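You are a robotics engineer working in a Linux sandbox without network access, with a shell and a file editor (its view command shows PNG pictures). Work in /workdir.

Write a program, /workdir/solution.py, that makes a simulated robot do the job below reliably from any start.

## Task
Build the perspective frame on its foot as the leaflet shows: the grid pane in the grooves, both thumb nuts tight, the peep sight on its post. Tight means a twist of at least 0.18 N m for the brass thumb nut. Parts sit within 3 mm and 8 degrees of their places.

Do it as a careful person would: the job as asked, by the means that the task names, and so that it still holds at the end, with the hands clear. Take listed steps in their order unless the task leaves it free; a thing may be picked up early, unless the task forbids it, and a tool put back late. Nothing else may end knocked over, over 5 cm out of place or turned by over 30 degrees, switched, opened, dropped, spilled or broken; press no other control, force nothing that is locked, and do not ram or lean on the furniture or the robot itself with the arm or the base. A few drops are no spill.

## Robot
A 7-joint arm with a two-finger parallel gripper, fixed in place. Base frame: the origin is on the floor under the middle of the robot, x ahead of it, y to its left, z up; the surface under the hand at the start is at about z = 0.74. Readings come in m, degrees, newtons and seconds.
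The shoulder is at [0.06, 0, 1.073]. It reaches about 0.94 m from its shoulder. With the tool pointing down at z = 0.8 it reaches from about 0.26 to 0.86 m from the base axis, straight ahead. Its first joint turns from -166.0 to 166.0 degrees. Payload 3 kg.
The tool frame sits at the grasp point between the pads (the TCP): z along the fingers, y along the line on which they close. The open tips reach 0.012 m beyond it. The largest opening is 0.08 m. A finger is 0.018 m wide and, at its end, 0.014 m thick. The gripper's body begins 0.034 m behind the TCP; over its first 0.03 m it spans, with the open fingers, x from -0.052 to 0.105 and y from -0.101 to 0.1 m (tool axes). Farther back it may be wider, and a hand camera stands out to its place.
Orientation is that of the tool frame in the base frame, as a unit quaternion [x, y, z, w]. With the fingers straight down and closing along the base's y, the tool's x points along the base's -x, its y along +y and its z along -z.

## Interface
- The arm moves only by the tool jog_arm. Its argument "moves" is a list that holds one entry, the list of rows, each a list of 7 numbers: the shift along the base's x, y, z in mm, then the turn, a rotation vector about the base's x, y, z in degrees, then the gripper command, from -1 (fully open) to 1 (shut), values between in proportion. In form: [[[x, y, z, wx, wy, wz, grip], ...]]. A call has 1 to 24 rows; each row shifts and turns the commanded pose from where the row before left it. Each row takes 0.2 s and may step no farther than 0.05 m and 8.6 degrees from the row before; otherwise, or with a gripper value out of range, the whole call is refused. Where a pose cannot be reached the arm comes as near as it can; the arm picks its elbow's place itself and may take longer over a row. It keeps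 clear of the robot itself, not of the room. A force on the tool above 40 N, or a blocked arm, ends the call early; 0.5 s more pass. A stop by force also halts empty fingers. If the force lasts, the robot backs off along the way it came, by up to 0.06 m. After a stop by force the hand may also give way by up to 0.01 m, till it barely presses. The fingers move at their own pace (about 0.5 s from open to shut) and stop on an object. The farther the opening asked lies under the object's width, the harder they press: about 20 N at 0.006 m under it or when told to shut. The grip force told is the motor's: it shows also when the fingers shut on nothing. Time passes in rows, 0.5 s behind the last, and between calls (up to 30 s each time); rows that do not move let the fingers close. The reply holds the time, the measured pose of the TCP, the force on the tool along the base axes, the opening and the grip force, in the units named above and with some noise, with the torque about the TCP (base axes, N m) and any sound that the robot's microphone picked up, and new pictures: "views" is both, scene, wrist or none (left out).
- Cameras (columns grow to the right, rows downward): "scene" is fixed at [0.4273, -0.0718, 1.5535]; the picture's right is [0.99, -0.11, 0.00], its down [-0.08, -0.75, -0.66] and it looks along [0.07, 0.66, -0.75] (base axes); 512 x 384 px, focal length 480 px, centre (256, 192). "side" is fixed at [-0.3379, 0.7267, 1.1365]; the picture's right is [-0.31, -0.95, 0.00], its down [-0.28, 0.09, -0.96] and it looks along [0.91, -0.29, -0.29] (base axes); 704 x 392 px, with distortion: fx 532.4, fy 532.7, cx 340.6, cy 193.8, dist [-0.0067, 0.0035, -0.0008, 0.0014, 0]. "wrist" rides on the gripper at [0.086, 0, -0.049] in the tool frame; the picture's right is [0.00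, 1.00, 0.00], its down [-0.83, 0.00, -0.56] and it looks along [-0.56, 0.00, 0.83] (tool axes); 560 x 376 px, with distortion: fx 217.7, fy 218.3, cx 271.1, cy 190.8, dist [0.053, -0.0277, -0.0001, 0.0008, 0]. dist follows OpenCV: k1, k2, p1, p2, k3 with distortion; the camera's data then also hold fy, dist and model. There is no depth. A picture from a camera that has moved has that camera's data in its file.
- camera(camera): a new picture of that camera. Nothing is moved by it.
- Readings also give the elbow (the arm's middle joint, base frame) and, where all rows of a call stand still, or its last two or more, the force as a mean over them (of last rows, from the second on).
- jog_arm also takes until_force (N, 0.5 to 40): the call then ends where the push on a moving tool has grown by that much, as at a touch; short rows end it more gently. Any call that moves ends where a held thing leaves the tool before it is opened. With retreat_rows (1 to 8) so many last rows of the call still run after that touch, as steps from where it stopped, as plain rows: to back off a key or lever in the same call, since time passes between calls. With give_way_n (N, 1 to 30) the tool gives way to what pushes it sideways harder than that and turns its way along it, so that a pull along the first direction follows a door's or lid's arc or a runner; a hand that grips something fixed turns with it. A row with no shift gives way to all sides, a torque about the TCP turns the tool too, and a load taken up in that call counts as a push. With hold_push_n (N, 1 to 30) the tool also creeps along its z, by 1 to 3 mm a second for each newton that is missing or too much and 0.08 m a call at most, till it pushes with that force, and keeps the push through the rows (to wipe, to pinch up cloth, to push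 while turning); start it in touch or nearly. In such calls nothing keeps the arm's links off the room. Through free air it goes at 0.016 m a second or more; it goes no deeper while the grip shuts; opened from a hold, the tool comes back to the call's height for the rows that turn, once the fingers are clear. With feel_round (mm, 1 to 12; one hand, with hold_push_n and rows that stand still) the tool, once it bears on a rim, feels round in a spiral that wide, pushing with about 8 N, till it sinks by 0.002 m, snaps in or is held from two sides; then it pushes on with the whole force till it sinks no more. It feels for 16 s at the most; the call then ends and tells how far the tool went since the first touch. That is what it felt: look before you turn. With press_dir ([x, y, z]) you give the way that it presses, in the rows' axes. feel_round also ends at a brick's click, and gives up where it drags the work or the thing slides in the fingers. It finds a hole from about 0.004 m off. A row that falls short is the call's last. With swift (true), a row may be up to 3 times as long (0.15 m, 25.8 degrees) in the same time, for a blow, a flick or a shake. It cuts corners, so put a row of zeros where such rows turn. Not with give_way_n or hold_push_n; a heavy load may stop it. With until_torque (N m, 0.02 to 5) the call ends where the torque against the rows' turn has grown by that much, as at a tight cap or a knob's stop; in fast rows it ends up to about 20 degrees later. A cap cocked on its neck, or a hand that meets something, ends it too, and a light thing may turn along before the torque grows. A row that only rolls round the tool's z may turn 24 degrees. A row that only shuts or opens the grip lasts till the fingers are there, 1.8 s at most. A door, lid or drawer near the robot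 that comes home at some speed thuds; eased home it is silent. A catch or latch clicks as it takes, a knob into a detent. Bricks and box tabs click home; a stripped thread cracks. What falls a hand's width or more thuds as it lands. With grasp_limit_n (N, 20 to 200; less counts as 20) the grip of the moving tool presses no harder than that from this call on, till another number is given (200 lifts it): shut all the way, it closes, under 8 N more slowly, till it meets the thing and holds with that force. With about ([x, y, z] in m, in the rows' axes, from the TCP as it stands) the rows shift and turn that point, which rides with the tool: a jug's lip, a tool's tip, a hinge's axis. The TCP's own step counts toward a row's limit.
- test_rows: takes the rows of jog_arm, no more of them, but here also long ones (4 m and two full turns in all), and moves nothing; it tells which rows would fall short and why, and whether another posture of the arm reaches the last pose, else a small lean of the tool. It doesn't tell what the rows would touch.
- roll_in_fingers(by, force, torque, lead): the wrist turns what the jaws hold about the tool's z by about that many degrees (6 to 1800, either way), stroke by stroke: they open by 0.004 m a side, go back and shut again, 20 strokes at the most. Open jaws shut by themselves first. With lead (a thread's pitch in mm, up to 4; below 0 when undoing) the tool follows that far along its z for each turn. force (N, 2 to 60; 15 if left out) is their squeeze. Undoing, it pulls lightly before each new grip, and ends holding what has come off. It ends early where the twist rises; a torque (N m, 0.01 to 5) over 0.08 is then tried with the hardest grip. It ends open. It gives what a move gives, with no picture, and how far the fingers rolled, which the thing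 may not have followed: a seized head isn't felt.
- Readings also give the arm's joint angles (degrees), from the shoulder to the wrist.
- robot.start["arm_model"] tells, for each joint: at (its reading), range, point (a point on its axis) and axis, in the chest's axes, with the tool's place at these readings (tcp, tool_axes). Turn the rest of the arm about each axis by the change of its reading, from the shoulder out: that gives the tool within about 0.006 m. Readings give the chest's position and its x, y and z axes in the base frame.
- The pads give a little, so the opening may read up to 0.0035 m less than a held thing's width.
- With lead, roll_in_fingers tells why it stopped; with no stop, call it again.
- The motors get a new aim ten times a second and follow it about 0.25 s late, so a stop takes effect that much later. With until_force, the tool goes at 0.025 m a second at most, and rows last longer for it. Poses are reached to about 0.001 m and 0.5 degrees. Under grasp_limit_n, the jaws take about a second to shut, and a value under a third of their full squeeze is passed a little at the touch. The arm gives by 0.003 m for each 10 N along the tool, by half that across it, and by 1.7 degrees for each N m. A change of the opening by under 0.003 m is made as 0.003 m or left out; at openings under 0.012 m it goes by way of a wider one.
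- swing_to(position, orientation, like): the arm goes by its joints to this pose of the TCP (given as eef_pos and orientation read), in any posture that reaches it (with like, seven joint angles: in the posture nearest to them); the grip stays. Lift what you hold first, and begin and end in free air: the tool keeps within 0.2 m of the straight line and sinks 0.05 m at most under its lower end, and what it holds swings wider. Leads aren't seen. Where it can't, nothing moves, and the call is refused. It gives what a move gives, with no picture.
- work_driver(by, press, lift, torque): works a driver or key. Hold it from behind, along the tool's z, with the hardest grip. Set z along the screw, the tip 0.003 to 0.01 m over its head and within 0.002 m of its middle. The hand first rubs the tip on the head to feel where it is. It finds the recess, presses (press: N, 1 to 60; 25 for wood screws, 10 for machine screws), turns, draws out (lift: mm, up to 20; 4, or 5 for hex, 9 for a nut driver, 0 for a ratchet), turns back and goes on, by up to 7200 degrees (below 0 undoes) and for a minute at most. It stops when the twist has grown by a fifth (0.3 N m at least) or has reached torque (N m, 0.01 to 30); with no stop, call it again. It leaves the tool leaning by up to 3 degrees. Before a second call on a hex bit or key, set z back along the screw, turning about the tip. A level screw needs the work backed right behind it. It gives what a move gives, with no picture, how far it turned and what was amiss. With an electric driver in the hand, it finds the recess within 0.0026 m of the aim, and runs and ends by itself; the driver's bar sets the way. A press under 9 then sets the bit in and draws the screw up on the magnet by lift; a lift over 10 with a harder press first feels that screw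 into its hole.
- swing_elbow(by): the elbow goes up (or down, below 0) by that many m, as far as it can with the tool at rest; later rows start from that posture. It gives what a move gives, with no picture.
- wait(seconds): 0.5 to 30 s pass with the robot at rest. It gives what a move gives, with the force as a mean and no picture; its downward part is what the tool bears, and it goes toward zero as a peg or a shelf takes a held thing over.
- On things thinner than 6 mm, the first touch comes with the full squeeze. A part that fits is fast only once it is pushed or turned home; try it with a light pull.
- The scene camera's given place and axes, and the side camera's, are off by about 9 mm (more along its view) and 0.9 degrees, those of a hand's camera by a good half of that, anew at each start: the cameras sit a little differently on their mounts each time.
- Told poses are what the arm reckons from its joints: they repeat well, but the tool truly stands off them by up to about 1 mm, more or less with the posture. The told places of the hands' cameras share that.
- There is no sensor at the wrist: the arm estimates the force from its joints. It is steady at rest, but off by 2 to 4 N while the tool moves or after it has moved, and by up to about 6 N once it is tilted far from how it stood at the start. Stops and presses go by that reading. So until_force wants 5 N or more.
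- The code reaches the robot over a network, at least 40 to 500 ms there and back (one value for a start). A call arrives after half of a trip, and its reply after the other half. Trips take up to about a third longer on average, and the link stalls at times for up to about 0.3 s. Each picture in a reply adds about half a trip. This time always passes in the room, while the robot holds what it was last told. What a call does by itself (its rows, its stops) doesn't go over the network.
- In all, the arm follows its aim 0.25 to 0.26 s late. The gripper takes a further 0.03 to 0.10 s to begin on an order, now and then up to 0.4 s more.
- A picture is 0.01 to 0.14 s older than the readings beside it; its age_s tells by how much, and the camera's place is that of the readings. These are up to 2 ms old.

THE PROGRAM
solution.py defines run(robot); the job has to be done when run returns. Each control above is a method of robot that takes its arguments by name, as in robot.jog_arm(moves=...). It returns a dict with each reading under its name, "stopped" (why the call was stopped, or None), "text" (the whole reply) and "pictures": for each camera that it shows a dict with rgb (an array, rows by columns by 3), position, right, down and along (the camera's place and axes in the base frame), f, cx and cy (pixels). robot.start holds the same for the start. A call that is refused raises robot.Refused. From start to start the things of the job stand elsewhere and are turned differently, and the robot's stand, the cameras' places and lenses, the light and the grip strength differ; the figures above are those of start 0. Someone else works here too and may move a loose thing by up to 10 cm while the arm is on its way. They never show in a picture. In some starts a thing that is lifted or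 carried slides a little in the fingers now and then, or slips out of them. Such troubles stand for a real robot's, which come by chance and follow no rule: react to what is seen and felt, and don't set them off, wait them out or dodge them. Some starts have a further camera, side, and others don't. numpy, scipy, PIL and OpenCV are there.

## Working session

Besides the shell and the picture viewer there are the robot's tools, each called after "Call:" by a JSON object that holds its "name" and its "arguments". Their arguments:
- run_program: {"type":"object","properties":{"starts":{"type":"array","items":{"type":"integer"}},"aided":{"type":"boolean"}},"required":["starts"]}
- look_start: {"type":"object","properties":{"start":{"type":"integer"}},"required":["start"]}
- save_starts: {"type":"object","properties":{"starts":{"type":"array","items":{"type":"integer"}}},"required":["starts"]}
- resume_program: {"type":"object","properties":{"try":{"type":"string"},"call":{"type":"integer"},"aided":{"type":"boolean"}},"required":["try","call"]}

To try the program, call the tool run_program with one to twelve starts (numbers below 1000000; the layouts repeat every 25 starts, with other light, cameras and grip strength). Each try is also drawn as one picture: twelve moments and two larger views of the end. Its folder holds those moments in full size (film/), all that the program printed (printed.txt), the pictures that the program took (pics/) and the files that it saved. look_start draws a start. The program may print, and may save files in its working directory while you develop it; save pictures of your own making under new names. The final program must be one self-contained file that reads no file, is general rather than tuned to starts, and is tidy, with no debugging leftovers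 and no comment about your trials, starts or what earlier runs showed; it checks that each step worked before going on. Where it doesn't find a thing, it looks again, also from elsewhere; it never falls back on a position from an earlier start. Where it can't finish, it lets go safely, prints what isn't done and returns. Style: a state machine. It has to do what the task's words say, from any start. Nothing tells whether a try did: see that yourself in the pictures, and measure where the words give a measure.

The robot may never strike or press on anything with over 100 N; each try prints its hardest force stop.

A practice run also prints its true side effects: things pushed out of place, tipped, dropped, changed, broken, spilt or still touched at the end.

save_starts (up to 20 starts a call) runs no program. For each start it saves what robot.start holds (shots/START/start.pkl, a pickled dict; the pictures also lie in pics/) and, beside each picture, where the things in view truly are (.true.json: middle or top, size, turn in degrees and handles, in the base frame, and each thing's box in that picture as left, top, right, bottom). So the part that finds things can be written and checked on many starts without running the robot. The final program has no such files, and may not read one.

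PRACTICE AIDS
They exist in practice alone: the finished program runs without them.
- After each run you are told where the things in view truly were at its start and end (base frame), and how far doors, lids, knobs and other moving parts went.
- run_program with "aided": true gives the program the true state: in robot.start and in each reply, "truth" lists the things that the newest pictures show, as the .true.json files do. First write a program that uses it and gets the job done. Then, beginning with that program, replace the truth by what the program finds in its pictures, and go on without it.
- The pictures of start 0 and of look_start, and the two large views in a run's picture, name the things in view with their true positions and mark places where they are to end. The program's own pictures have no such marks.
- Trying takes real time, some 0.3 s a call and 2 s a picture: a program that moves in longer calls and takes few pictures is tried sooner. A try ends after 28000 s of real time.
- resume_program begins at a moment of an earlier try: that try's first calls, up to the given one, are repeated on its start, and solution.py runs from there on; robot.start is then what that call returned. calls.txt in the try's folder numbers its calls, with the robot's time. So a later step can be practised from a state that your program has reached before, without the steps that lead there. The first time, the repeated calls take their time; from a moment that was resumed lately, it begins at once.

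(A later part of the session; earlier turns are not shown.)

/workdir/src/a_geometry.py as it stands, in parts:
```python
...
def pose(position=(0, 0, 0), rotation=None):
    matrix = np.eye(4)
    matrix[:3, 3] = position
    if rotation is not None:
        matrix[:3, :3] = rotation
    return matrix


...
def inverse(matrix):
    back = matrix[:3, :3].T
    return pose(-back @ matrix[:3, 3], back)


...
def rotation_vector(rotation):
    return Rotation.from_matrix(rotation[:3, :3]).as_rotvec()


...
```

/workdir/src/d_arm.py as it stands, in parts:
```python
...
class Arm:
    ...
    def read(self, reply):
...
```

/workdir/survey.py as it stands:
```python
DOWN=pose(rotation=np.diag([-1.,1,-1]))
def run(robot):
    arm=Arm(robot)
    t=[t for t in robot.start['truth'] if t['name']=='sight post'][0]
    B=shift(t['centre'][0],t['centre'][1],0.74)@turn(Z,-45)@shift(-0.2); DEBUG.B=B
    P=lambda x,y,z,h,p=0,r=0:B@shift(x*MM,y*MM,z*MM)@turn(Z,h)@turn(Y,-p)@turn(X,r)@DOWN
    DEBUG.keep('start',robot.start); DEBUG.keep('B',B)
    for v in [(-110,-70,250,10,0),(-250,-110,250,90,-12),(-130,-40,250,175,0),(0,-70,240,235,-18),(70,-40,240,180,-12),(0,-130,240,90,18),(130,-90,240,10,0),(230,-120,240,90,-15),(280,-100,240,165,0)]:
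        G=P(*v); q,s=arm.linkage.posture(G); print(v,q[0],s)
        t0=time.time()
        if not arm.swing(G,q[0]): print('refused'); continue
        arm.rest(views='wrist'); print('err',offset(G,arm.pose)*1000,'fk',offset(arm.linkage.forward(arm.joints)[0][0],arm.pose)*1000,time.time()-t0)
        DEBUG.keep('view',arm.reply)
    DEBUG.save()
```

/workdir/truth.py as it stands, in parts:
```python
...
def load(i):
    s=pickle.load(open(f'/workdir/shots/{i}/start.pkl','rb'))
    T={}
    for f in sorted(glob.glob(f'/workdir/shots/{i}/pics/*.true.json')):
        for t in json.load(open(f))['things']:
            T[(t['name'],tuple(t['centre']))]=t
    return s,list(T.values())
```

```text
   . t27 [ 229.7  -120.07  239.8 ] F [-0.4 -1.3 -0.5] T [-0.05 -0.05  0.12] op 80.0 0 q [ 30  22   2  99  -4  73 -11]  
err [ 0.01  0.3   0.21 -2.57 -4.6   1.22] fk [-0.14  0.4   0.51 -1.88 -1.13 -1.18] 3.5861411094665527
(280, -100, 240, 165, 0) [ 26.87  19.96   0.   105.39   0.    54.65 -93.13] [0.]
   . t30 [ 280.19 -100.55  240.  ] F [-0.1 -0.7 -0.9] T [ 0.03 -0.01 -0.02] op 80.0 0 q [ 26  20   1 105   0  55 -93]  
   . t31 [ 280.04 -100.55  240.1 ] F [-0.2 -0.8 -0.8] T [ 0.03 -0.01 -0.01] op 80.0 0 q [ 26  20   1 105   0  55 -93]  
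err [ 0.19  0.52 -0.1  -3.46  2.    4.49] fk [-0.16  0.1  -0.23  0.04  1.48  1.65] 2.9457623958587646

start 106: the program ran to its end; ended at 30 s after 18 calls; force stops 0; side effects: none; picture: runs/008_start106/film.png
truly, at the start (base frame, m): lipped sill middle [0.449, 0.605, 0.761], turned 45.0 degrees; head rail middle [0.403, 0.651, 0.758], turned 45.0 degrees; grooved stile middle [0.32, 0.663, 0.807], turned -45.0 degrees; grooved stile middle [0.391, 0.734, 0.807], turned -45.0 degrees; grid pane middle [0.803, 0.378, 0.81], turned -45.0 degrees; sight post middle [0.711, 0.343, 0.791], turned -45.0 degrees; peep sight middle [0.738, 0.192, 0.774], turned -85.0 degrees; brass thumb nut middle [0.763, 0.235, 0.759], turned -175.0 degrees; brass thumb nut middle [0.55, 0.318, 0.759], turned -22.0 degrees
truly, at the end (base frame, m): lipped sill middle [0.449, 0.605, 0.761], turned 45.0 degrees; head rail middle [0.403, 0.651, 0.758], turned 45.0 degrees; grooved stile middle [0.32, 0.663, 0.807], turned -45.0 degrees; grooved stile middle [0.391, 0.734, 0.807], turned -45.0 degrees; grid pane middle [0.803, 0.378, 0.81], turned -45.0 degrees; sight post middle [0.711, 0.343, 0.791], turned -45.0 degrees; peep sight middle [0.738, 0.192, 0.774], turned -85.0 degrees; brass thumb nut middle [0.763, 0.235, 0.759], turned -175.0 degrees; brass thumb nut middle [0.55, 0.318, 0.759], turned -22.0 degrees; frame foot middle [0.569, 0.484, 0.835], turned -45.0 degrees; frame parts board middle [0.569, 0.484, 0.757], turned -45.0 degrees
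   14.47    0.    118.16  -18.4    33.77 -131.29] [0.01]
   . t12 [  0.6  -70.43 240.4 ] F [ 0.5 -1.2  1.3] T [0.01 0.16 0.16] op 80.1 0 q [  41   14    4  118  -20   34 -130]  
   . t13 [  0.31 -70.29 240.3 ] F [ 0.6 -1.1  1.3] T [0.01 0.18 0.16] op 80.1 0 q [  41   14    4  118  -20   34 -130]  
err [ 0.04  0.42 -0.3   0.8   2.3  -1.71] fk [-0.04 -0.68 -0.93  1.3   1.23 -1.92] 2.6654701232910156
(70, -40, 240, 180, -12) [ 40.12  25.37   0.    97.59 -14.33  56.84 -87.04] [0.]
   . t15 [ 69.96 -40.38 239.8 ] F [ 0.7 -1.   0.5] T [0.2  0.13 0.05] op 80.1 0 q [ 40  25   0  98 -14  57 -87]  
   . t16 [ 70.03 -40.45 239.7 ] F [ 0.5 -1.1  0.2] T [0.19 0.11 0.08] op 80.1 0 q [ 40  25   0  98 -14  57 -87]  
err [-0.03  0.45  0.3   0.26  0.72  0.65] fk [-0.37  0.02  0.17  0.24  1.24  0.18] 2.1857192516326904
(0, -130, 240, 90, 18) [ 43.22   4.69   0.   133.53   1.36  23.79  -2.94] [0.56]
   . t19 [  -0.04 -129.75  239.9 ] F [ 0.2 -0.2  2.9] T [-0.13  0.11  0.08] op 80.1 0 q [ 46   5  -3 134   2  24  -4]  
   . t19 [   0.03 -129.68  239.8 ] F [ 0.4 -0.4  2.9] T [-0.11  0.13  0.07] op 80.1 0 q [ 46   5  -3 134   2  24  -4]  
err [-0.24 -0.03  0.29 -2.83  0.08 -1.87] fk [-0.1  -0.52 -0.32 -0.26  0.69  1.11] 3.154958963394165
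(130, -90, 240, 10, 0) [ 31.45  19.29   0.   106.37   0.    54.33  66.45] [0.]
   . t22 [130.21 -89.73 239.2 ] F [-0.3 -1.6  0.4] T [ 0.11 -0.04  0.02] op 80.1 0 q [ 33  20  -1 106   1  55  66]  
   . t23 [130.   -89.94 240.3 ] F [-0.2 -1.1  0.1] T [ 0.1  -0.04  0.05] op 80.1 0 q [ 33  19  -1 106   1  55  66]  
err [-0.01  0.06 -0.3   1.2   3.81  0.39] fk [-0.96 -0.34 -0.46 -0.93  0.25  1.55] 2.9141132831573486
(230, -120, 240, 90, -15) [ 23.55  27.97   0.    90.7   -5.61  75.4  -19.36] [0.]
   . t25 [ 230.05 -119.57  239.8 ] F [ 0.1 -0.6 -0.1] T [0.14 0.01 0.14] op 80.1 0 q [ 22  28   1  91  -6  75 -19]  
   . t26 [ 230.05 -119.71  239.9 ] F [-0.1 -0.8  0.1] T [ 0.16 -0.    0.15] op 80.1 0 q [ 22  28   1  91  -6  75 -19]  
err [-0.3  -0.05  0.02 -5.57 -1.55 -1.82] fk [-0.22  1.    0.43 -2.16  1.36 -0.94] 3.371685028076172
(280, -100, 240, 165, 0) [  18.72   26.41    0.     95.38    0.     58.2  -101.28] [0.]
   . t29 [279.97 -99.91 239.6 ] F [-0.1 -1.1  1.3] T [0.13 0.02 0.18] op 80.1 0 q [  19   27    0   95    0   58 -102]  
   . t30 [279.9  -99.84 239.8 ] F [-0.1 -1.1  1.4] T [0.13 0.02 0.2 ] op 80.1 0 q [  19   26    0   95    0   58 -101]  
err [-0.13 -0.13  0.2  -3.47  2.   -1.71] fk [-0.16  0.1   0.35 -1.15 -0.71  0.77] 2.515667200088501

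start 107: the program ran to its end; ended at 33 s after 18 calls; force stops 0; side effects: none; picture: runs/008_start107/film.png
truly, at the start (base frame, m): lipped sill middle [0.343, 0.711, 0.761], turned 45.0 degrees; head rail middle [0.31, 0.785, 0.758], turned 57.0 degrees; grooved stile middle [0.214, 0.769, 0.807], turned -45.0 degrees; grooved stile middle [0.285, 0.84, 0.807], turned -45.0 degrees; grid pane middle [0.696, 0.484, 0.81], turned -45.0 degrees; sight post middle [0.605, 0.449, 0.791], turned -45.0 degrees; peep sight middle [0.544, 0.323, 0.774], turned -84.0 degrees; brass thumb nut middle [0.611, 0.287, 0.759], turned -66.0 degrees; brass thumb nut middle [0.475, 0.338, 0.753], turned -50.0 degrees
truly, at the end (base frame, m): lipped sill middle [0.343, 0.711, 0.761], turned 45.0 degrees; head rail middle [0.31, 0.785, 0.758], turned 57.0 degrees; grooved stile middle [0.214, 0.769, 0.807], turned -45.0 degrees; grooved stile middle [0.285, 0.84, 0.807], turned -45.0 degrees; grid pane middle [0.696, 0.484, 0.81], turned -45.0 degrees; sight post middle [0.605, 0.449, 0.791], turned -45.0 degrees; peep sight middle [0.544, 0.323, 0.774], turned -84.0 degrees; brass thumb nut middle [0.611, 0.287, 0.759], turned -66.0 degrees; brass thumb nut middle [0.475, 0.338, 0.753], turned -50.0 degrees; frame foot middle [0.463, 0.59, 0.835], turned -45.0 degrees; frame parts board middle [0.463, 0.59, 0.757], turned -45.0 degrees
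  58.87   17.49    0.    112.69  -21.35   39.75 -115.83] [0.]
   . t13 [ -0.11 -70.14 239.7 ] F [-1.1  0.6 -0.5] T [-0.33  0.09  0.08] op 80.0 0 q [  56   18    2  113  -22   40 -115]  
   . t14 [ -0.11 -69.86 239.5 ] F [-0.9  0.2 -0.3] T [-0.28  0.08  0.07] op 80.0 0 q [  56   18    2  113  -22   40 -115]  
err [-0.11 -0.17  0.49  2.63  0.53  0.6 ] fk [-0.04  0.   -0.17  1.88  1.09  1.23] 3.3456931114196777
(70, -40, 240, 180, -12) [ 53.14  26.31   0.    95.54 -13.67  60.58 -74.87] [0.]
   . t16 [ 70.46 -40.02 239.5 ] F [-0.4  1.   0.4] T [-0.22 -0.01  0.2 ] op 80.0 0 q [ 52  26   1  96 -14  61 -74]  
   . t17 [ 70.25 -40.09 239.7 ] F [-0.4  1.   0.4] T [-0.23 -0.01  0.19] op 80.0 0 q [ 52  26   1  96 -14  60 -74]  
err [ 0.18  0.09  0.34  2.1  -0.04  0.85] fk [0.16 0.3  0.14 0.08 0.14 0.87] 2.4390809535980225
(0, -130, 240, 90, 18) [ 58.14   7.01   0.   130.1   -9.35  25.63  20.96] [0.39]
   . t20 [   0.03 -130.39  239.9 ] F [-0.7  1.6 -1.1] T [-0.3   0.03  0.22] op 80.0 0 q [ 63   7  -5 130  -8  25  20]  
   . t21 [   0.1  -130.32  239.8 ] F [-0.7  1.7 -1.2] T [-0.31  0.03  0.22] op 80.0 0 q [ 63   7  -5 130  -8  25  20]  
err [ 0.37 -0.1   0.09 -0.25 -0.99 -2.28] fk [ 0.33 -0.44  0.21  0.24  0.87 -0.69] 2.461681604385376
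(130, -90, 240, 10, 0) [ 45.19  16.47   0.   110.61   0.    52.92  80.19] [0.]
   . t24 [130.21 -89.73 239.8 ] F [-2.   0.7  0.8] T [-0.2  -0.2   0.07] op 80.0 0 q [ 45  16   0 111   0  53  80]  
   . t25 [130.07 -90.01 240.  ] F [-1.6  0.5  0.1] T [-0.18 -0.17  0.05] op 80.0 0 q [ 45  16   0 111   0  53  80]  
err [-0.06 -0.03  0.   -1.91  0.6   2.9 ] fk [-0.35 -0.04  0.27 -0.12  0.5   0.24] 2.7215211391448975
(230, -120, 240, 90, -15) [ 36.15  21.02   0.   101.37  -2.39  72.46  -7.83] [0.]
   . t28 [ 229.91 -120.28  240.6 ] F [0.  0.4 0.4] T [-0.11 -0.04  0.37] op 80.0 0 q [ 37  21  -1 101  -2  72  -8]  
   . t29 [ 229.98 -120.21  240.4 ] F [-0.1  0.5  0.3] T [-0.12 -0.05  0.37] op 80.0 0 q [ 37  21  -1 101  -2  72  -8]  
err [ 0.3   0.02 -0.33 -1.91 -0.04 -1.33] fk [ 0.09 -0.73 -0.5   1.18 -0.66  1.91] 3.246615171432495
(280, -100, 240, 165, 0) [ 31.21  17.74   0.   108.74   0.    53.53 -88.79] [0.]
   . t32 [ 280.26 -100.34  239.5 ] F [-0.3  1.4 -0.5] T [-0.18 -0.11  0.31] op 80.0 0 q [ 30  18   1 109  -1  54 -89]  
   . t33 [279.9  -99.98 239.8 ] F [-1.5  1.9  0.6] T [-0.26 -0.22  0.25] op 80.0 0 q [ 30  18   1 108  -1  54 -88]  
err [-0.1   0.01  0.2  -3.46  2.   -2.71] fk [-0.55  0.45  1.01 -1.89 -0.43 -0.14] 3.2316460609436035

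start 108: the program ran to its end; ended at 37 s after 18 calls; force stops 0; side effects: none; picture: runs/008_start108/film.png
truly, at the start (base frame, m): lipped sill middle [0.449, 0.605, 0.761], turned 45.0 degrees; head rail middle [0.508, 0.77, 0.758], turned 43.0 degrees; grooved stile middle [0.32, 0.663, 0.807], turned -45.0 degrees; grooved stile middle [0.391, 0.734, 0.807], turned -45.0 degrees; grid pane middle [0.803, 0.378, 0.81], turned -45.0 degrees; sight post middle [0.711, 0.343, 0.791], turned -45.0 degrees; peep sight middle [0.618, 0.293, 0.774], turned 45.0 degrees; brass thumb nut middle [0.512, 0.344, 0.759], turned -41.0 degrees; brass thumb nut middle [0.629, 0.217, 0.759], turned 80.0 degrees; frame foot middle [0.569, 0.484, 0.835], turned -45.0 degrees; frame parts board middle [0.569, 0.484, 0.757], turned -45.0 degrees
truly, at the end (base frame, m): lipped sill middle [0.449, 0.605, 0.761], turned 45.0 degrees; head rail middle [0.508, 0.77, 0.758], turned 43.0 degrees; grooved stile middle [0.32, 0.663, 0.807], turned -45.0 degrees; grooved stile middle [0.391, 0.734, 0.807], turned -45.0 degrees; grid pane middle [0.803, 0.378, 0.81], turned -45.0 degrees; sight post middle [0.711, 0.343, 0.791], turned -45.0 degrees; peep sight middle [0.618, 0.293, 0.774], turned 45.0 degrees; brass thumb nut middle [0.512, 0.344, 0.759], turned -41.0 degrees; brass thumb nut middle [0.629, 0.217, 0.759], turned 80.0 degrees; frame foot middle [0.569, 0.484, 0.835], turned -45.0 degrees; frame parts board middle [0.569, 0.484, 0.757], turned -45.0 degrees
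4.6    14.51    0.    118.15  -18.41   33.75 -131.26] [0.01]
   . t14 [ -0.11 -69.72 239.9 ] F [-0.7  0.4 -0.5] T [ 0.05 -0.04 -0.07] op 80.1 0 q [  41   14    3  118  -20   34 -131]  
   . t15 [ -0.18 -69.65 239.9 ] F [-0.9  0.5 -0.5] T [ 0.02 -0.05 -0.06] op 80.1 0 q [  41   15    3  118  -20   34 -130]  
err [ 0.14 -0.35  0.15  2.49 -1.41  2.59] fk [-0.17  0.28  0.19 -0.98 -0.31  0.89] 2.937732458114624
(70, -40, 240, 180, -12) [ 40.12  25.4    0.    97.59 -14.33  56.81 -87.03] [0.]
   . t18 [ 70.39 -40.09 239.3 ] F [-1.6  0.4 -2.2] T [-0.04 -0.08 -0.01] op 80.1 0 q [ 39  25   1  98 -15  57 -86]  
   . t19 [ 70.1  -40.09 239.5 ] F [-1.8  0.2 -2.2] T [-0.01 -0.09 -0.01] op 80.1 0 q [ 39  25   1  98 -15  56 -87]  
err [-0.    0.09  0.51  4.89  1.11 -0.72] fk [-0.59 -0.39 -0.48  1.75  2.39 -0.39] 2.874022960662842
(0, -130, 240, 90, 18) [ 43.23   4.74   0.   133.52   1.36  23.76  -2.93] [0.56]
   . t22 [  -0.11 -130.11  240.5 ] F [1.3 0.9 0.5] T [0.07 0.25 0.09] op 80.1 0 q [ 45   5  -2 134   1  24  -3]  
   . t23 [  -0.04 -130.04  240.3 ] F [1.2 1.1 0.6] T [0.05 0.28 0.06] op 80.1 0 q [ 45   5  -2 134   2  24  -3]  
err [-0.06  0.04 -0.3   3.4   0.52 -2.85] fk [-0.17 -0.5  -0.05  2.2  -0.96  1.82] 2.9308583736419678
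(130, -90, 240, 10, 0) [ 31.45  19.32   0.   106.38   0.    54.3   66.45] [0.]
   . t26 [129.57 -89.8  240.1 ] F [-1.7 -0.1 -0.6] T [0.06 0.04 0.06] op 80.1 0 q [ 32  19  -1 106   0  54  66]  
   . t27 [129.5  -89.87 240.1 ] F [-1.9  0.1 -0.3] T [0.03 0.04 0.06] op 80.1 0 q [ 32  19  -1 106   0  54  66]  
err [ 0.47  0.21 -0.1  -0.6  -1.91 -1.52] fk [-0.32 -0.41  0.17  0.1   0.97  0.82] 3.1191749572753906
(230, -120, 240, 90, -15) [ 23.56  28.     0.    90.71  -5.61  75.37 -19.35] [0.]
   . t30 [ 229.34 -120.14  240.2 ] F [-1.3  0.2 -0.4] T [ 0.08 -0.1   0.06] op 80.1 0 q [ 22  28   2  90  -6  76 -19]  
   . t32 [ 229.27 -120.07  240.2 ] F [-1.1  0.4 -0.4] T [ 0.06 -0.08  0.05] op 80.1 0 q [ 22  28   2  90  -7  76 -19]  
err [ 0.12  0.73 -0.18 -4.5   1.04 -1.67] fk [ 0.19  0.34  0.13 -1.36 -0.36  1.97] 3.514226198196411
(280, -100, 240, 165, 0) [  18.72   26.44    0.     95.39    0.     58.17 -101.28] [0.]
   . t35 [279.9  -99.98 240.2 ] F [-0.6  0.1  0.3] T [0.13 0.08 0.05] op 80.1 0 q [  19   26   -1   96    0   58 -101]  
   . t36 [279.76 -99.98 240.1 ] F [-0.6  0.   0.4] T [0.15 0.08 0.04] op 80.1 0 q [  19   26   -1   96    0   58 -101]  
err [-0.23  0.05 -0.1  -0.73  2.73  1.76] fk [ 0.13 -0.22 -0.4   0.   -1.15 -1.38] 3.707446813583374

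start 109: the program ran to its end; ended at 34 s after 18 calls; force stops 0; side effects: none; picture: runs/008_start109/film.png
truly, at the start (base frame, m): lipped sill middle [0.343, 0.711, 0.761], turned 45.0 degrees; head rail middle [0.337, 0.816, 0.758], turned -136.0 degrees; grooved stile middle [0.214, 0.769, 0.807], turned -45.0 degrees; grooved stile middle [0.285, 0.84, 0.807], turned -45.0 degrees; grid pane middle [0.696, 0.484, 0.81], turned -45.0 degrees; sight post middle [0.605, 0.449, 0.791], turned -45.0 degrees; peep sight middle [0.548, 0.305, 0.774], turned -54.0 degrees; brass thumb nut middle [0.414, 0.407, 0.752], turned 124.0 degrees; brass thumb nut middle [0.652, 0.426, 0.759], turned 91.0 degrees
truly, at the end (base frame, m): lipped sill middle [0.343, 0.711, 0.761], turned 45.0 degrees; head rail middle [0.337, 0.816, 0.758], turned -136.0 degrees; grooved stile middle [0.214, 0.769, 0.807], turned -45.0 degrees; grooved stile middle [0.285, 0.84, 0.807], turned -45.0 degrees; grid pane middle [0.696, 0.484, 0.81], turned -45.0 degrees; sight post middle [0.605, 0.449, 0.791], turned -45.0 degrees; peep sight middle [0.548, 0.305, 0.774], turned -54.0 degrees; brass thumb nut middle [0.414, 0.407, 0.752], turned 124.0 degrees; brass thumb nut middle [0.652, 0.426, 0.759], turned 91.0 degrees; frame foot middle [0.463, 0.59, 0.835], turned -45.0 degrees; frame parts board middle [0.463, 0.59, 0.757], turned -45.0 degrees
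  17.51    0.    112.65  -21.34   39.76 -115.84] [0.]
   . t14 [  0.24 -69.93 240.6 ] F [-1.2 -0.1 -0.8] T [ 0.08 -0.18 -0.06] op 79.9 0 q [  54   18    5  112  -23   40 -115]  
   . t15 [ -0.04 -69.93 240.2 ] F [-1.5 -0.1 -0.3] T [ 0.14 -0.17 -0.09] op 79.9 0 q [  54   18    5  112  -23   40 -115]  
err [ 0.09 -0.07 -0.18  1.15 -1.64 -1.66] fk [ 0.16  0.4   0.41  0.82  0.49 -0.1 ] 3.3367013931274414
(70, -40, 240, 180, -12) [ 53.14  26.33   0.    95.5  -13.67  60.6  -74.88] [0.]
   . t17 [ 70.03 -39.6  239.7 ] F [-1.2 -0.4  0.4] T [ 0.14 -0.1  -0.06] op 79.9 0 q [ 52  26   2  96 -14  60 -75]  
   . t18 [ 69.75 -39.6  239.9 ] F [-1.2 -0.4  0.4] T [ 0.11 -0.08 -0.06] op 79.9 0 q [ 52  26   2  96 -14  60 -75]  
err [-0.26 -0.4   0.05  2.12 -6.35 -3.63] fk [-0.19 -0.4  -0.23  0.89 -2.4   0.29] 2.677598476409912
(0, -130, 240, 90, 18) [ 58.14   7.03   0.   130.07  -9.34  25.64  20.95] [0.39]
   . t21 [   0.17 -129.82  240.6 ] F [-1.3 -0.7 -0.1] T [ 0.17 -0.17 -0.01] op 79.9 0 q [ 63   7  -4 130  -8  26  20]  
   . t22 [   0.24 -129.75  240.4 ] F [-1.2 -0.6 -0.1] T [ 0.16 -0.15 -0.03] op 79.9 0 q [ 63   7  -4 130  -8  26  20]  
err [-0.36 -0.24 -0.3   0.45 -0.94  2.13] fk [-0.46  0.59 -0.12  0.07 -2.68  0.23] 3.086688995361328
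(130, -90, 240, 10, 0) [ 45.19  16.49   0.   110.58   0.    52.93  80.19] [0.]
   . t24 [130.28 -89.94 239.7 ] F [-1.3  0.1 -0.2] T [ 0.07 -0.08  0.  ] op 79.9 0 q [ 46  16   0 111   0  53  80]  
   . t25 [130.42 -89.94 240.2 ] F [-0.9  0.1 -0.6] T [ 0.08 -0.07 -0.04] op 79.9 0 q [ 46  16   0 111   0  53  80]  
err [-0.42 -0.02 -0.2  -0.6  -1.91  0.39] fk [-0.73  0.11  0.08  0.95 -0.55 -0.31] 3.2566111087799072
(230, -120, 240, 90, -15) [ 36.15  21.04   0.   101.33  -2.39  72.47  -7.83] [0.]
   . t28 [ 230.12 -119.93  240.4 ] F [-0.9 -0.5 -1. ] T [-0.12 -0.09 -0.03] op 79.9 0 q [ 36  21   0 101  -2  73  -8]  
   . t29 [ 229.91 -119.85  240.4 ] F [-1.  -0.4 -1.1] T [-0.13 -0.11 -0.04] op 79.9 0 q [ 36  21   0 101  -2  73  -8]  
err [-0.04  0.09 -0.42 -0.84  2.55 -1.19] fk [-0.33  0.66 -0.34  0.27 -0.07 -0.81] 3.8574059009552
(280, -100, 240, 165, 0) [ 31.21  17.76   0.   108.7    0.    53.54 -88.79] [0.]
   . t32 [ 280.26 -100.06  240.1 ] F [-2.1  0.8 -0.7] T [-0.06 -0.17  0.  ] op 79.9 0 q [ 29  18   3 109  -1  54 -88]  
   . t33 [ 280.19 -100.13  239.7 ] F [-1.8  0.2 -0.6] T [ 0.02 -0.15 -0.01] op 79.9 0 q [ 29  18   3 109  -1  54 -88]  
err [ 0.21  0.07  0.3   1.    1.73 -1.71] fk [-0.01 -0.16  0.    2.31  0.66  0.47] 2.968686580657959

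start 110: the program ran to its end; ended at 30 s after 18 calls; force stops 0; side effects: none; picture: runs/008_start110/film.png
truly, at the start (base frame, m): lipped sill middle [0.52, 0.534, 0.761], turned 45.0 degrees; head rail middle [0.474, 0.58, 0.758], turned 45.0 degrees; grooved stile middle [0.391, 0.592, 0.807], turned -45.0 degrees; grooved stile middle [0.461, 0.663, 0.807], turned -45.0 degrees; grid pane middle [0.873, 0.308, 0.81], turned -45.0 degrees; sight post middle [0.781, 0.272, 0.791], turned -45.0 degrees; peep sight middle [0.668, 0.194, 0.774], turned -63.0 degrees; brass thumb nut middle [0.836, 0.113, 0.749], turned 66.0 degrees; brass thumb nut middle [0.732, 0.218, 0.759], turned 56.0 degrees; frame foot middle [0.64, 0.414, 0.835], turned -45.0 degrees
truly, at the end (base frame, m): lipped sill middle [0.52, 0.534, 0.761], turned 45.0 degrees; head rail middle [0.474, 0.58, 0.758], turned 45.0 degrees; grooved stile middle [0.391, 0.592, 0.807], turned -45.0 degrees; grooved stile middle [0.461, 0.663, 0.807], turned -45.0 degrees; grid pane middle [0.873, 0.308, 0.81], turned -45.0 degrees; sight post middle [0.781, 0.272, 0.791], turned -45.0 degrees; peep sight middle [0.668, 0.194, 0.774], turned -63.0 degrees; brass thumb nut middle [0.836, 0.113, 0.749], turned 66.0 degrees; brass thumb nut middle [0.732, 0.218, 0.759], turned 56.0 degrees; frame foot middle [0.64, 0.414, 0.835], turned -45.0 degrees; frame parts board middle [0.64, 0.414, 0.757], turned -45.0 degrees
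35.22   15.52    0.    117.28  -14.53   31.65 -143.43] [0.05]
   . t12 [  0.38 -69.79 239.6 ] F [ 0.8  0.3 -0.9] T [-0.11 -0.04  0.05] op 80.1 0 q [  35   16    0  117  -15   32 -143]  
   . t13 [  0.17 -69.72 239.5 ] F [ 0.8  0.2 -0.7] T [-0.11 -0.04  0.05] op 80.1 0 q [  35   16    0  117  -15   32 -143]  
err [ 0.16 -0.02  0.58 -1.62  0.21  1.94] fk [ 0.1   1.06  0.43 -2.43 -0.58  0.13] 3.5383644104003906
(70, -40, 240, 180, -12) [ 31.67  27.91   0.    94.   -14.11  56.1  -95.63] [0.]
   . t15 [ 69.61 -39.6  239.9 ] F [1.5 0.8 0.5] T [-0.25  0.14  0.03] op 80.1 0 q [ 31  28   1  94 -15  56 -95]  
   . t16 [ 69.61 -39.6  240.  ] F [1.5 0.8 0.5] T [-0.25  0.14  0.03] op 80.1 0 q [ 31  28   1  94 -15  56 -95]  
err [-0.38 -0.4  -0.08  1.07 -1.77  3.37] fk [ 0.42  0.01  0.2  -1.05  0.61  1.54] 2.2356324195861816
(0, -130, 240, 90, 18) [ 33.27   6.42   0.   130.95   8.48  25.22 -18.85] [0.42]
   . t18 [   0.03 -129.97  240.1 ] F [ 1.5 -0.8 -1.5] T [-0.01  0.07  0.04] op 80.1 0 q [ 35   6  -2 131   9  25 -19]  
   . t19 [  -0.32 -129.9   239.8 ] F [ 1.6 -0.6 -1.4] T [0.   0.07 0.05] op 80.1 0 q [ 35   6  -2 131   9  25 -19]  
err [-0.04  0.32  0.22  0.51 -2.81 -2.39] fk [ 0.45  0.3   0.49 -0.57  0.77 -1.31] 3.162447929382324
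(130, -90, 240, 10, 0) [22.98 24.31  0.   98.69  0.   56.99 57.98] [0.]
   . t22 [129.93 -90.01 240.3 ] F [ 0.5 -0.4 -0.5] T [-0.06  0.04 -0.07] op 80.1 0 q [24 24 -2 99  1 57 58]  
   . t23 [129.78 -90.01 240.4 ] F [ 0.7 -0.6 -0.3] T [-0.01  0.08 -0.04] op 80.1 0 q [24 24 -2 99  1 57 58]  
err [ 0.21  0.02 -0.4  -1.91  0.6   0.39] fk [ 0.14 -0.33  0.46  1.34  2.35  0.48] 2.4471404552459717
(230, -120, 240, 90, -15) [ 16.17  36.41   0.    77.18  -7.29  79.7  -26.69] [0.]
   . t26 [ 229.98 -120.63  239.7 ] F [ 0.6 -0.6 -1.2] T [-0.04  0.06  0.08] op 80.1 0 q [ 16  36   1  77  -8  80 -26]  
   . t26 [ 229.91 -120.56  239.7 ] F [ 0.5 -0.5 -1. ] T [-0.03  0.06  0.07] op 80.1 0 q [ 16  36   1  77  -8  80 -26]  
err [ 0.46  0.09  0.44  2.51 -0.35 -0.75] fk [ 0.14 -0.1   0.09  1.37 -0.34 -0.82] 3.304072380065918
(280, -100, 240, 165, 0) [  11.56   35.89    0.     80.04    0.     64.08 -108.44] [0.]
   . t29 [ 280.26 -100.2   239.6 ] F [ 1.9 -0.4 -1.1] T [-0.06  0.16 -0.02] op 80.1 0 q [   9   36    3   80   -2   64 -108]  
   . t30 [ 280.04 -100.27  240.  ] F [ 1.6 -0.2 -0.9] T [-0.07  0.13 -0.04] op 80.1 0 q [  10   36    3   80   -2   64 -108]  
err [ 0.11  0.25  0.   -3.73 -2.46 -4.44] fk [ 0.88  0.48  0.38 -1.74  0.26 -0.86] 2.8332359790802

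start 111: the program ran to its end; ended at 30 s after 18 calls; force stops 0; side effects: none; picture: runs/008_start111/film.png
truly, at the start (base frame, m): lipped sill middle [0.378, 0.675, 0.761], turned 45.0 degrees; head rail middle [0.242, 0.573, 0.754], turned 145.0 degrees; grooved stile middle [0.249, 0.734, 0.807], turned -45.0 degrees; grooved stile middle [0.32, 0.804, 0.807], turned -45.0 degrees; grid pane middle [0.732, 0.449, 0.81], turned -45.0 degrees; sight post middle [0.64, 0.414, 0.791], turned -45.0 degrees; peep sight middle [0.672, 0.378, 0.774], turned -145.0 degrees; brass thumb nut middle [0.538, 0.309, 0.759], turned 175.0 degrees; brass thumb nut middle [0.445, 0.376, 0.752], turned 160.0 degrees
truly, at the end (base frame, m): lipped sill middle [0.378, 0.675, 0.761], turned 45.0 degrees; head rail middle [0.242, 0.573, 0.754], turned 145.0 degrees; grooved stile middle [0.249, 0.734, 0.807], turned -45.0 degrees; grooved stile middle [0.32, 0.804, 0.807], turned -45.0 degrees; grid pane middle [0.732, 0.449, 0.81], turned -45.0 degrees; sight post middle [0.64, 0.414, 0.791], turned -45.0 degrees; peep sight middle [0.672, 0.378, 0.774], turned -145.0 degrees; brass thumb nut middle [0.538, 0.309, 0.759], turned 175.0 degrees; brass thumb nut middle [0.445, 0.376, 0.752], turned 160.0 degrees; frame foot middle [0.499, 0.555, 0.835], turned -45.0 degrees; frame parts board middle [0.499, 0.555, 0.757], turned -45.0 degrees
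[  54.23   15.9     0.    115.37  -20.76   37.46 -120.46] [0.]
   . t13 [  0.03 -69.86 240.3 ] F [-1.3  0.4  1.1] T [-0.08  0.   -0.06] op 79.9 0 q [  51   16    4  115  -22   38 -120]  
   . t14 [ -0.04 -69.79 240.2 ] F [-1.5  0.8  1.2] T [-0.13 -0.01 -0.08] op 79.9 0 q [  51   16    4  115  -22   38 -120]  
err [ 0.2  -0.15 -0.14 -1.3   0.19 -0.03] fk [-0.39 -0.06  0.18  0.14  0.79  0.03] 2.472195625305176
(70, -40, 240, 180, -12) [ 48.87  25.38   0.    97.19 -14.    59.02 -78.73] [0.]
   . t16 [ 70.18 -39.88 240.3 ] F [-0.6 -0.5  1. ] T [0.05 0.02 0.05] op 79.9 0 q [ 48  25   1  97 -15  59 -78]  
   . t16 [ 69.89 -40.02 240.5 ] F [-0.4 -0.4  0.9] T [0.04 0.06 0.06] op 79.9 0 q [ 48  25   1  97 -15  59 -78]  
err [-0.    0.02 -0.51  4.13 -0.72 -0.8 ] fk [-0.55 -0.18 -0.45  2.68 -1.99 -1.55] 2.320251226425171
(0, -130, 240, 90, 18) [ 53.28   5.63   0.   132.17  -6.16  24.5   13.48] [0.49]
   . t19 [   0.03 -129.68  240.2 ] F [-2.1  0.2  1.1] T [-0.16  0.   -0.03] op 79.9 0 q [ 57   6  -4 132  -5  25  13]  
   . t20 [  -0.11 -129.82  240.3 ] F [-2.   0.3  1.2] T [-0.13  0.01 -0.07] op 79.9 0 q [ 57   6  -4 132  -5  25  13]  
err [-0.26  0.11 -0.23 -1.    0.84 -2.16] fk [-0.13  0.28  0.23 -0.29 -1.34  0.53] 2.6906747817993164
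(130, -90, 240, 10, 0) [ 40.59  16.8    0.   110.13   0.    53.07  75.59] [0.]
   . t22 [130.07 -90.01 239.7 ] F [-0.2 -1.2  1.8] T [ 0.06  0.07 -0.04] op 79.9 0 q [ 41  17   0 110   0  53  76]  
   . t23 [129.86 -90.09 239.8 ] F [-0.3 -1.1  1.8] T [ 0.04  0.06 -0.04] op 79.9 0 q [ 41  17   0 110   0  53  75]  
err [ 0.16 -0.06  0.2  -1.31  2.51  0.39] fk [ 0.8  -0.08 -0.09  0.83  1.23  0.18] 3.0614280700683594
(230, -120, 240, 90, -15) [ 31.84  22.66   0.    98.9   -3.53  73.1  -11.7 ] [0.]
   . t26 [ 230.33 -119.85  239.8 ] F [-1.5 -0.2  0.5] T [0.04 0.03 0.06] op 79.9 0 q [ 31  23   1  99  -4  73 -12]  
   . t27 [ 230.26 -119.78  239.9 ] F [-1.3 -0.4  0.4] T [0.07 0.03 0.07] op 79.9 0 q [ 31  23   1  99  -4  73 -12]  
err [-0.23 -0.26  0.04  0.68 -1.11 -0.99] fk [-0.07  0.06  0.12  0.8   1.87  1.77] 3.0662178993225098
(280, -100, 240, 165, 0) [ 26.89  19.98   0.   105.37   0.    54.65 -93.11] [0.]
   . t29 [ 279.62 -100.27  239.4 ] F [-1.8  0.3  0.2] T [-0.11 -0.07  0.  ] op 79.9 0 q [ 25  20   2 106  -1  54 -92]  
   . t30 [ 279.76 -100.27  240.1 ] F [-1.7  0.6  0.4] T [-0.13 -0.08 -0.04] op 79.9 0 q [ 25  20   2 106  -1  55 -92]  
err [-0.16  0.32 -0.1   0.27  4.46 -2.71] fk [-0.49 -0.17 -0.    0.15  0.45 -1.59] 2.846811056137085
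```

```bash
cd /workdir && ls -la --time-style=full-iso runs/008_*/log.pkl && cat > dbg.py <<'E'
import pickle, time, sys
np.set_printoptions(precision=2, suppress=True, linewidth=220)
class DEBUG:
    B = np.eye(4); log = []; verbose = True; out = None; calls = 0
    @classmethod
    def say(c, *a):
        if c.out is None: c.out = open('debug.txt', 'w')
        print(*a, file=c.out, flush=True)
    @classmethod
    def reply(c, arm):
        c.calls += 1
        if not c.verbose: return
        l = arm.reply; o = inverse(c.B) @ arm.pose; R = c.B[:3, :3].T
        skip = ('time_s','eef_pos','orientation','ft_force','ft_torque','opening','grip_force','joint angles','elbow','chest position','chest axes',"joints allow a turn about the tool's z of",'mean force','stops so far','truth')
        extra = [x[:150] for x in l['text'].split('\n') if x.split(':')[0] not in skip and not x.startswith(('picture','wrist','scene','side'))]
        c.say('   .%d t%.0f' % (c.calls - 1, l['time_s']), o[:3, 3] * 1000, 'F', (R @ arm.force).round(1), 'T', R @ arm.torque, 'op %.1f %.0f' % (l['opening'] * 1000, l['grip_force']), 'q', arm.joints.round().astype(int), (l['stopped'] or '')[:90], extra or '')
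    @classmethod
    def keep(c, name, data):
        c.log.append((name, data))
    @classmethod
    def save(c):
        pickle.dump(c.log, open('log.pkl', 'wb'))
E
sed -i 's/print(/DEBUG.say(/g' survey.py; cat src/a_geometry.py dbg.py src/d_arm.py survey.py > solution.py
python3 - <<'E'
import pickle
exec(open('/workdir/src/a_geometry.py').read())
L=pickle.load(open('/workdir/runs/008_start100/log.pkl','rb'))
np.set_printoptions(precision=5,suppress=True,linewidth=200)
for n,r in L:
    if n=='view':
        w=r['pictures']['wrist']; T=pose(r['eef_pos'],Rotation.from_quat(r['orientation']).as_matrix())
        C=pose(w['position'],np.c_[w['right'],w['down'],w['along']]); M=inverse(T)@C
        print(r['orientation'],w['right'],w['position'],M[:3,3],rotation_vector(M),w.get('age_s'))
print({k:v for k,v in w.items() if k!='rgb'}); print(r['text'][:1500])
E
```

```text
-rw-r--r-- 1 agent agent 7769173 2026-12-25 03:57:59.031096803 +0000 runs/008_start100/log.pkl
-rw-r--r-- 1 agent agent 7769363 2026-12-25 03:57:34.863034927 +0000 runs/008_start101/log.pkl
-rw-r--r-- 1 agent agent 7769390 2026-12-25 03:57:53.922652380 +0000 runs/008_start102/log.pkl
-rw-r--r-- 1 agent agent 7769145 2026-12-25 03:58:13.400170181 +0000 runs/008_start103/log.pkl
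-rw-r--r-- 1 agent agent 7769116 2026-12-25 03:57:54.139710805 +0000 runs/008_start104/log.pkl
-rw-r--r-- 1 agent agent 7769346 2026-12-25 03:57:32.795715748 +0000 runs/008_start105/log.pkl
-rw-r--r-- 1 agent agent 7769165 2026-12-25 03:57:32.374651471 +0000 runs/008_start106/log.pkl
-rw-r--r-- 1 agent agent 7769132 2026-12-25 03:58:14.936493800 +0000 runs/008_start107/log.pkl
-rw-r--r-- 1 agent agent 7769447 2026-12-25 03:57:55.834171927 +0000 runs/008_start108/log.pkl
-rw-r--r-- 1 agent agent 7769201 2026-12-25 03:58:16.954653351 +0000 runs/008_start109/log.pkl
-rw-r--r-- 1 agent agent 7769261 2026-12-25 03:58:11.615977155 +0000 runs/008_start110/log.pkl
-rw-r--r-- 1 agent agent 7769174 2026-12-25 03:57:31.702651442 +0000 runs/008_start111/log.pkl
[0.302, 0.953, 0.001, -0.001] [0.5776 0.8163 0.0023] [0.3009 0.6341 1.0382] [ 0.08691  0.00118 -0.04858] [-0.46977 -0.4692   1.52159] 0.087
[-0.38, 0.919, -0.04, -0.097] [-0.705   0.7092 -0.0006] [0.1919 0.6034 1.0553] [ 0.08529  0.00077 -0.04867] [-0.46766 -0.46918  1.52125] 0.085
[0.907, -0.421, 0.0, 0.001] [-0.7646 -0.6444  0.0012] [0.4339 0.5544 1.0387] [ 0.08504 -0.00087 -0.04833] [-0.46792 -0.4694   1.52069] 0.09
[0.984, 0.085, 0.155, -0.015] [ 0.1729 -0.985  -0.0036] [0.5149 0.5184 1.0529] [ 0.08617 -0.00111 -0.04854] [-0.46658 -0.46733  1.51895] 0.087
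[0.919, -0.38, 0.096, 0.038] [-0.7072 -0.707  -0.0047] [0.5724 0.426  1.0451] [ 0.08525 -0.00066 -0.04883] [-0.46647 -0.46926  1.52129] 0.07
[-0.379, 0.912, 0.06, 0.143] [-0.7079  0.7064  0.0014] [0.3384 0.3955 0.9999] [ 0.08547  0.00075 -0.04853] [-0.46903 -0.46982  1.52071] 0.068
[0.3, 0.954, 0.001, 0.0] [0.5731 0.8195 0.0023] [0.4562 0.4502 1.0284] [ 0.0866   0.00077 -0.04865] [-0.46874 -0.46853  1.52052] 0.075
[-0.378, 0.916, -0.05, -0.121] [-0.7051  0.7091 -0.0009] [0.5268 0.2596 1.0489] [ 0.08544  0.00066 -0.04868] [-0.46779 -0.46894  1.51979] 0.064
[0.866, -0.499, 0.0, 0.0] [-0.8654 -0.5011 -0.001 ] [0.6688 0.2131 1.0283] [ 0.08494 -0.00058 -0.0487 ] [-0.4664  -0.46808  1.51998] 0.088
{'position': array([0.6688, 0.2131, 1.0283]), 'right': array([-0.8654, -0.5011, -0.001 ]), 'down': array([-0.415 ,  0.7157,  0.5618]), 'along': array([-0.2808,  0.4865, -0.8273]), 'f': 217.7, 'cx': 271.1, 'cy': 190.8, 'fy': 218.3, 'dist': array([ 0.053 , -0.0277, -0.0001,  0.0008,  0.    ]), 'model': 'radial', 'age_s': 0.088}
time_s: 38.9
eef_pos: [0.6257, 0.2863, 0.9796]
orientation: [0.866, -0.499, 0.0, 0.0]
ft_force: [-0.5, -0.3, 0.0]
mean force: [-0.47, -0.28, 0.04]
ft_torque: [0.01, -0.06, -0.12]
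opening: 0.0801
grip_force: 0.1
joint angles: [26.2, 19.9, 0.7, 105.5, -0.3, 54.6, -93.1]
elbow: [0.226, 0.0829, 1.342]
joints allow a turn about the tool's z of: [220.0, -120.0]
chest position: [-0.0001, -0.0, 1.0728]
chest axes: [[1.0, 0.0, 0.0], [0.0, 1.0, 0.0], [0.0, 0.0, 1.0]]
```

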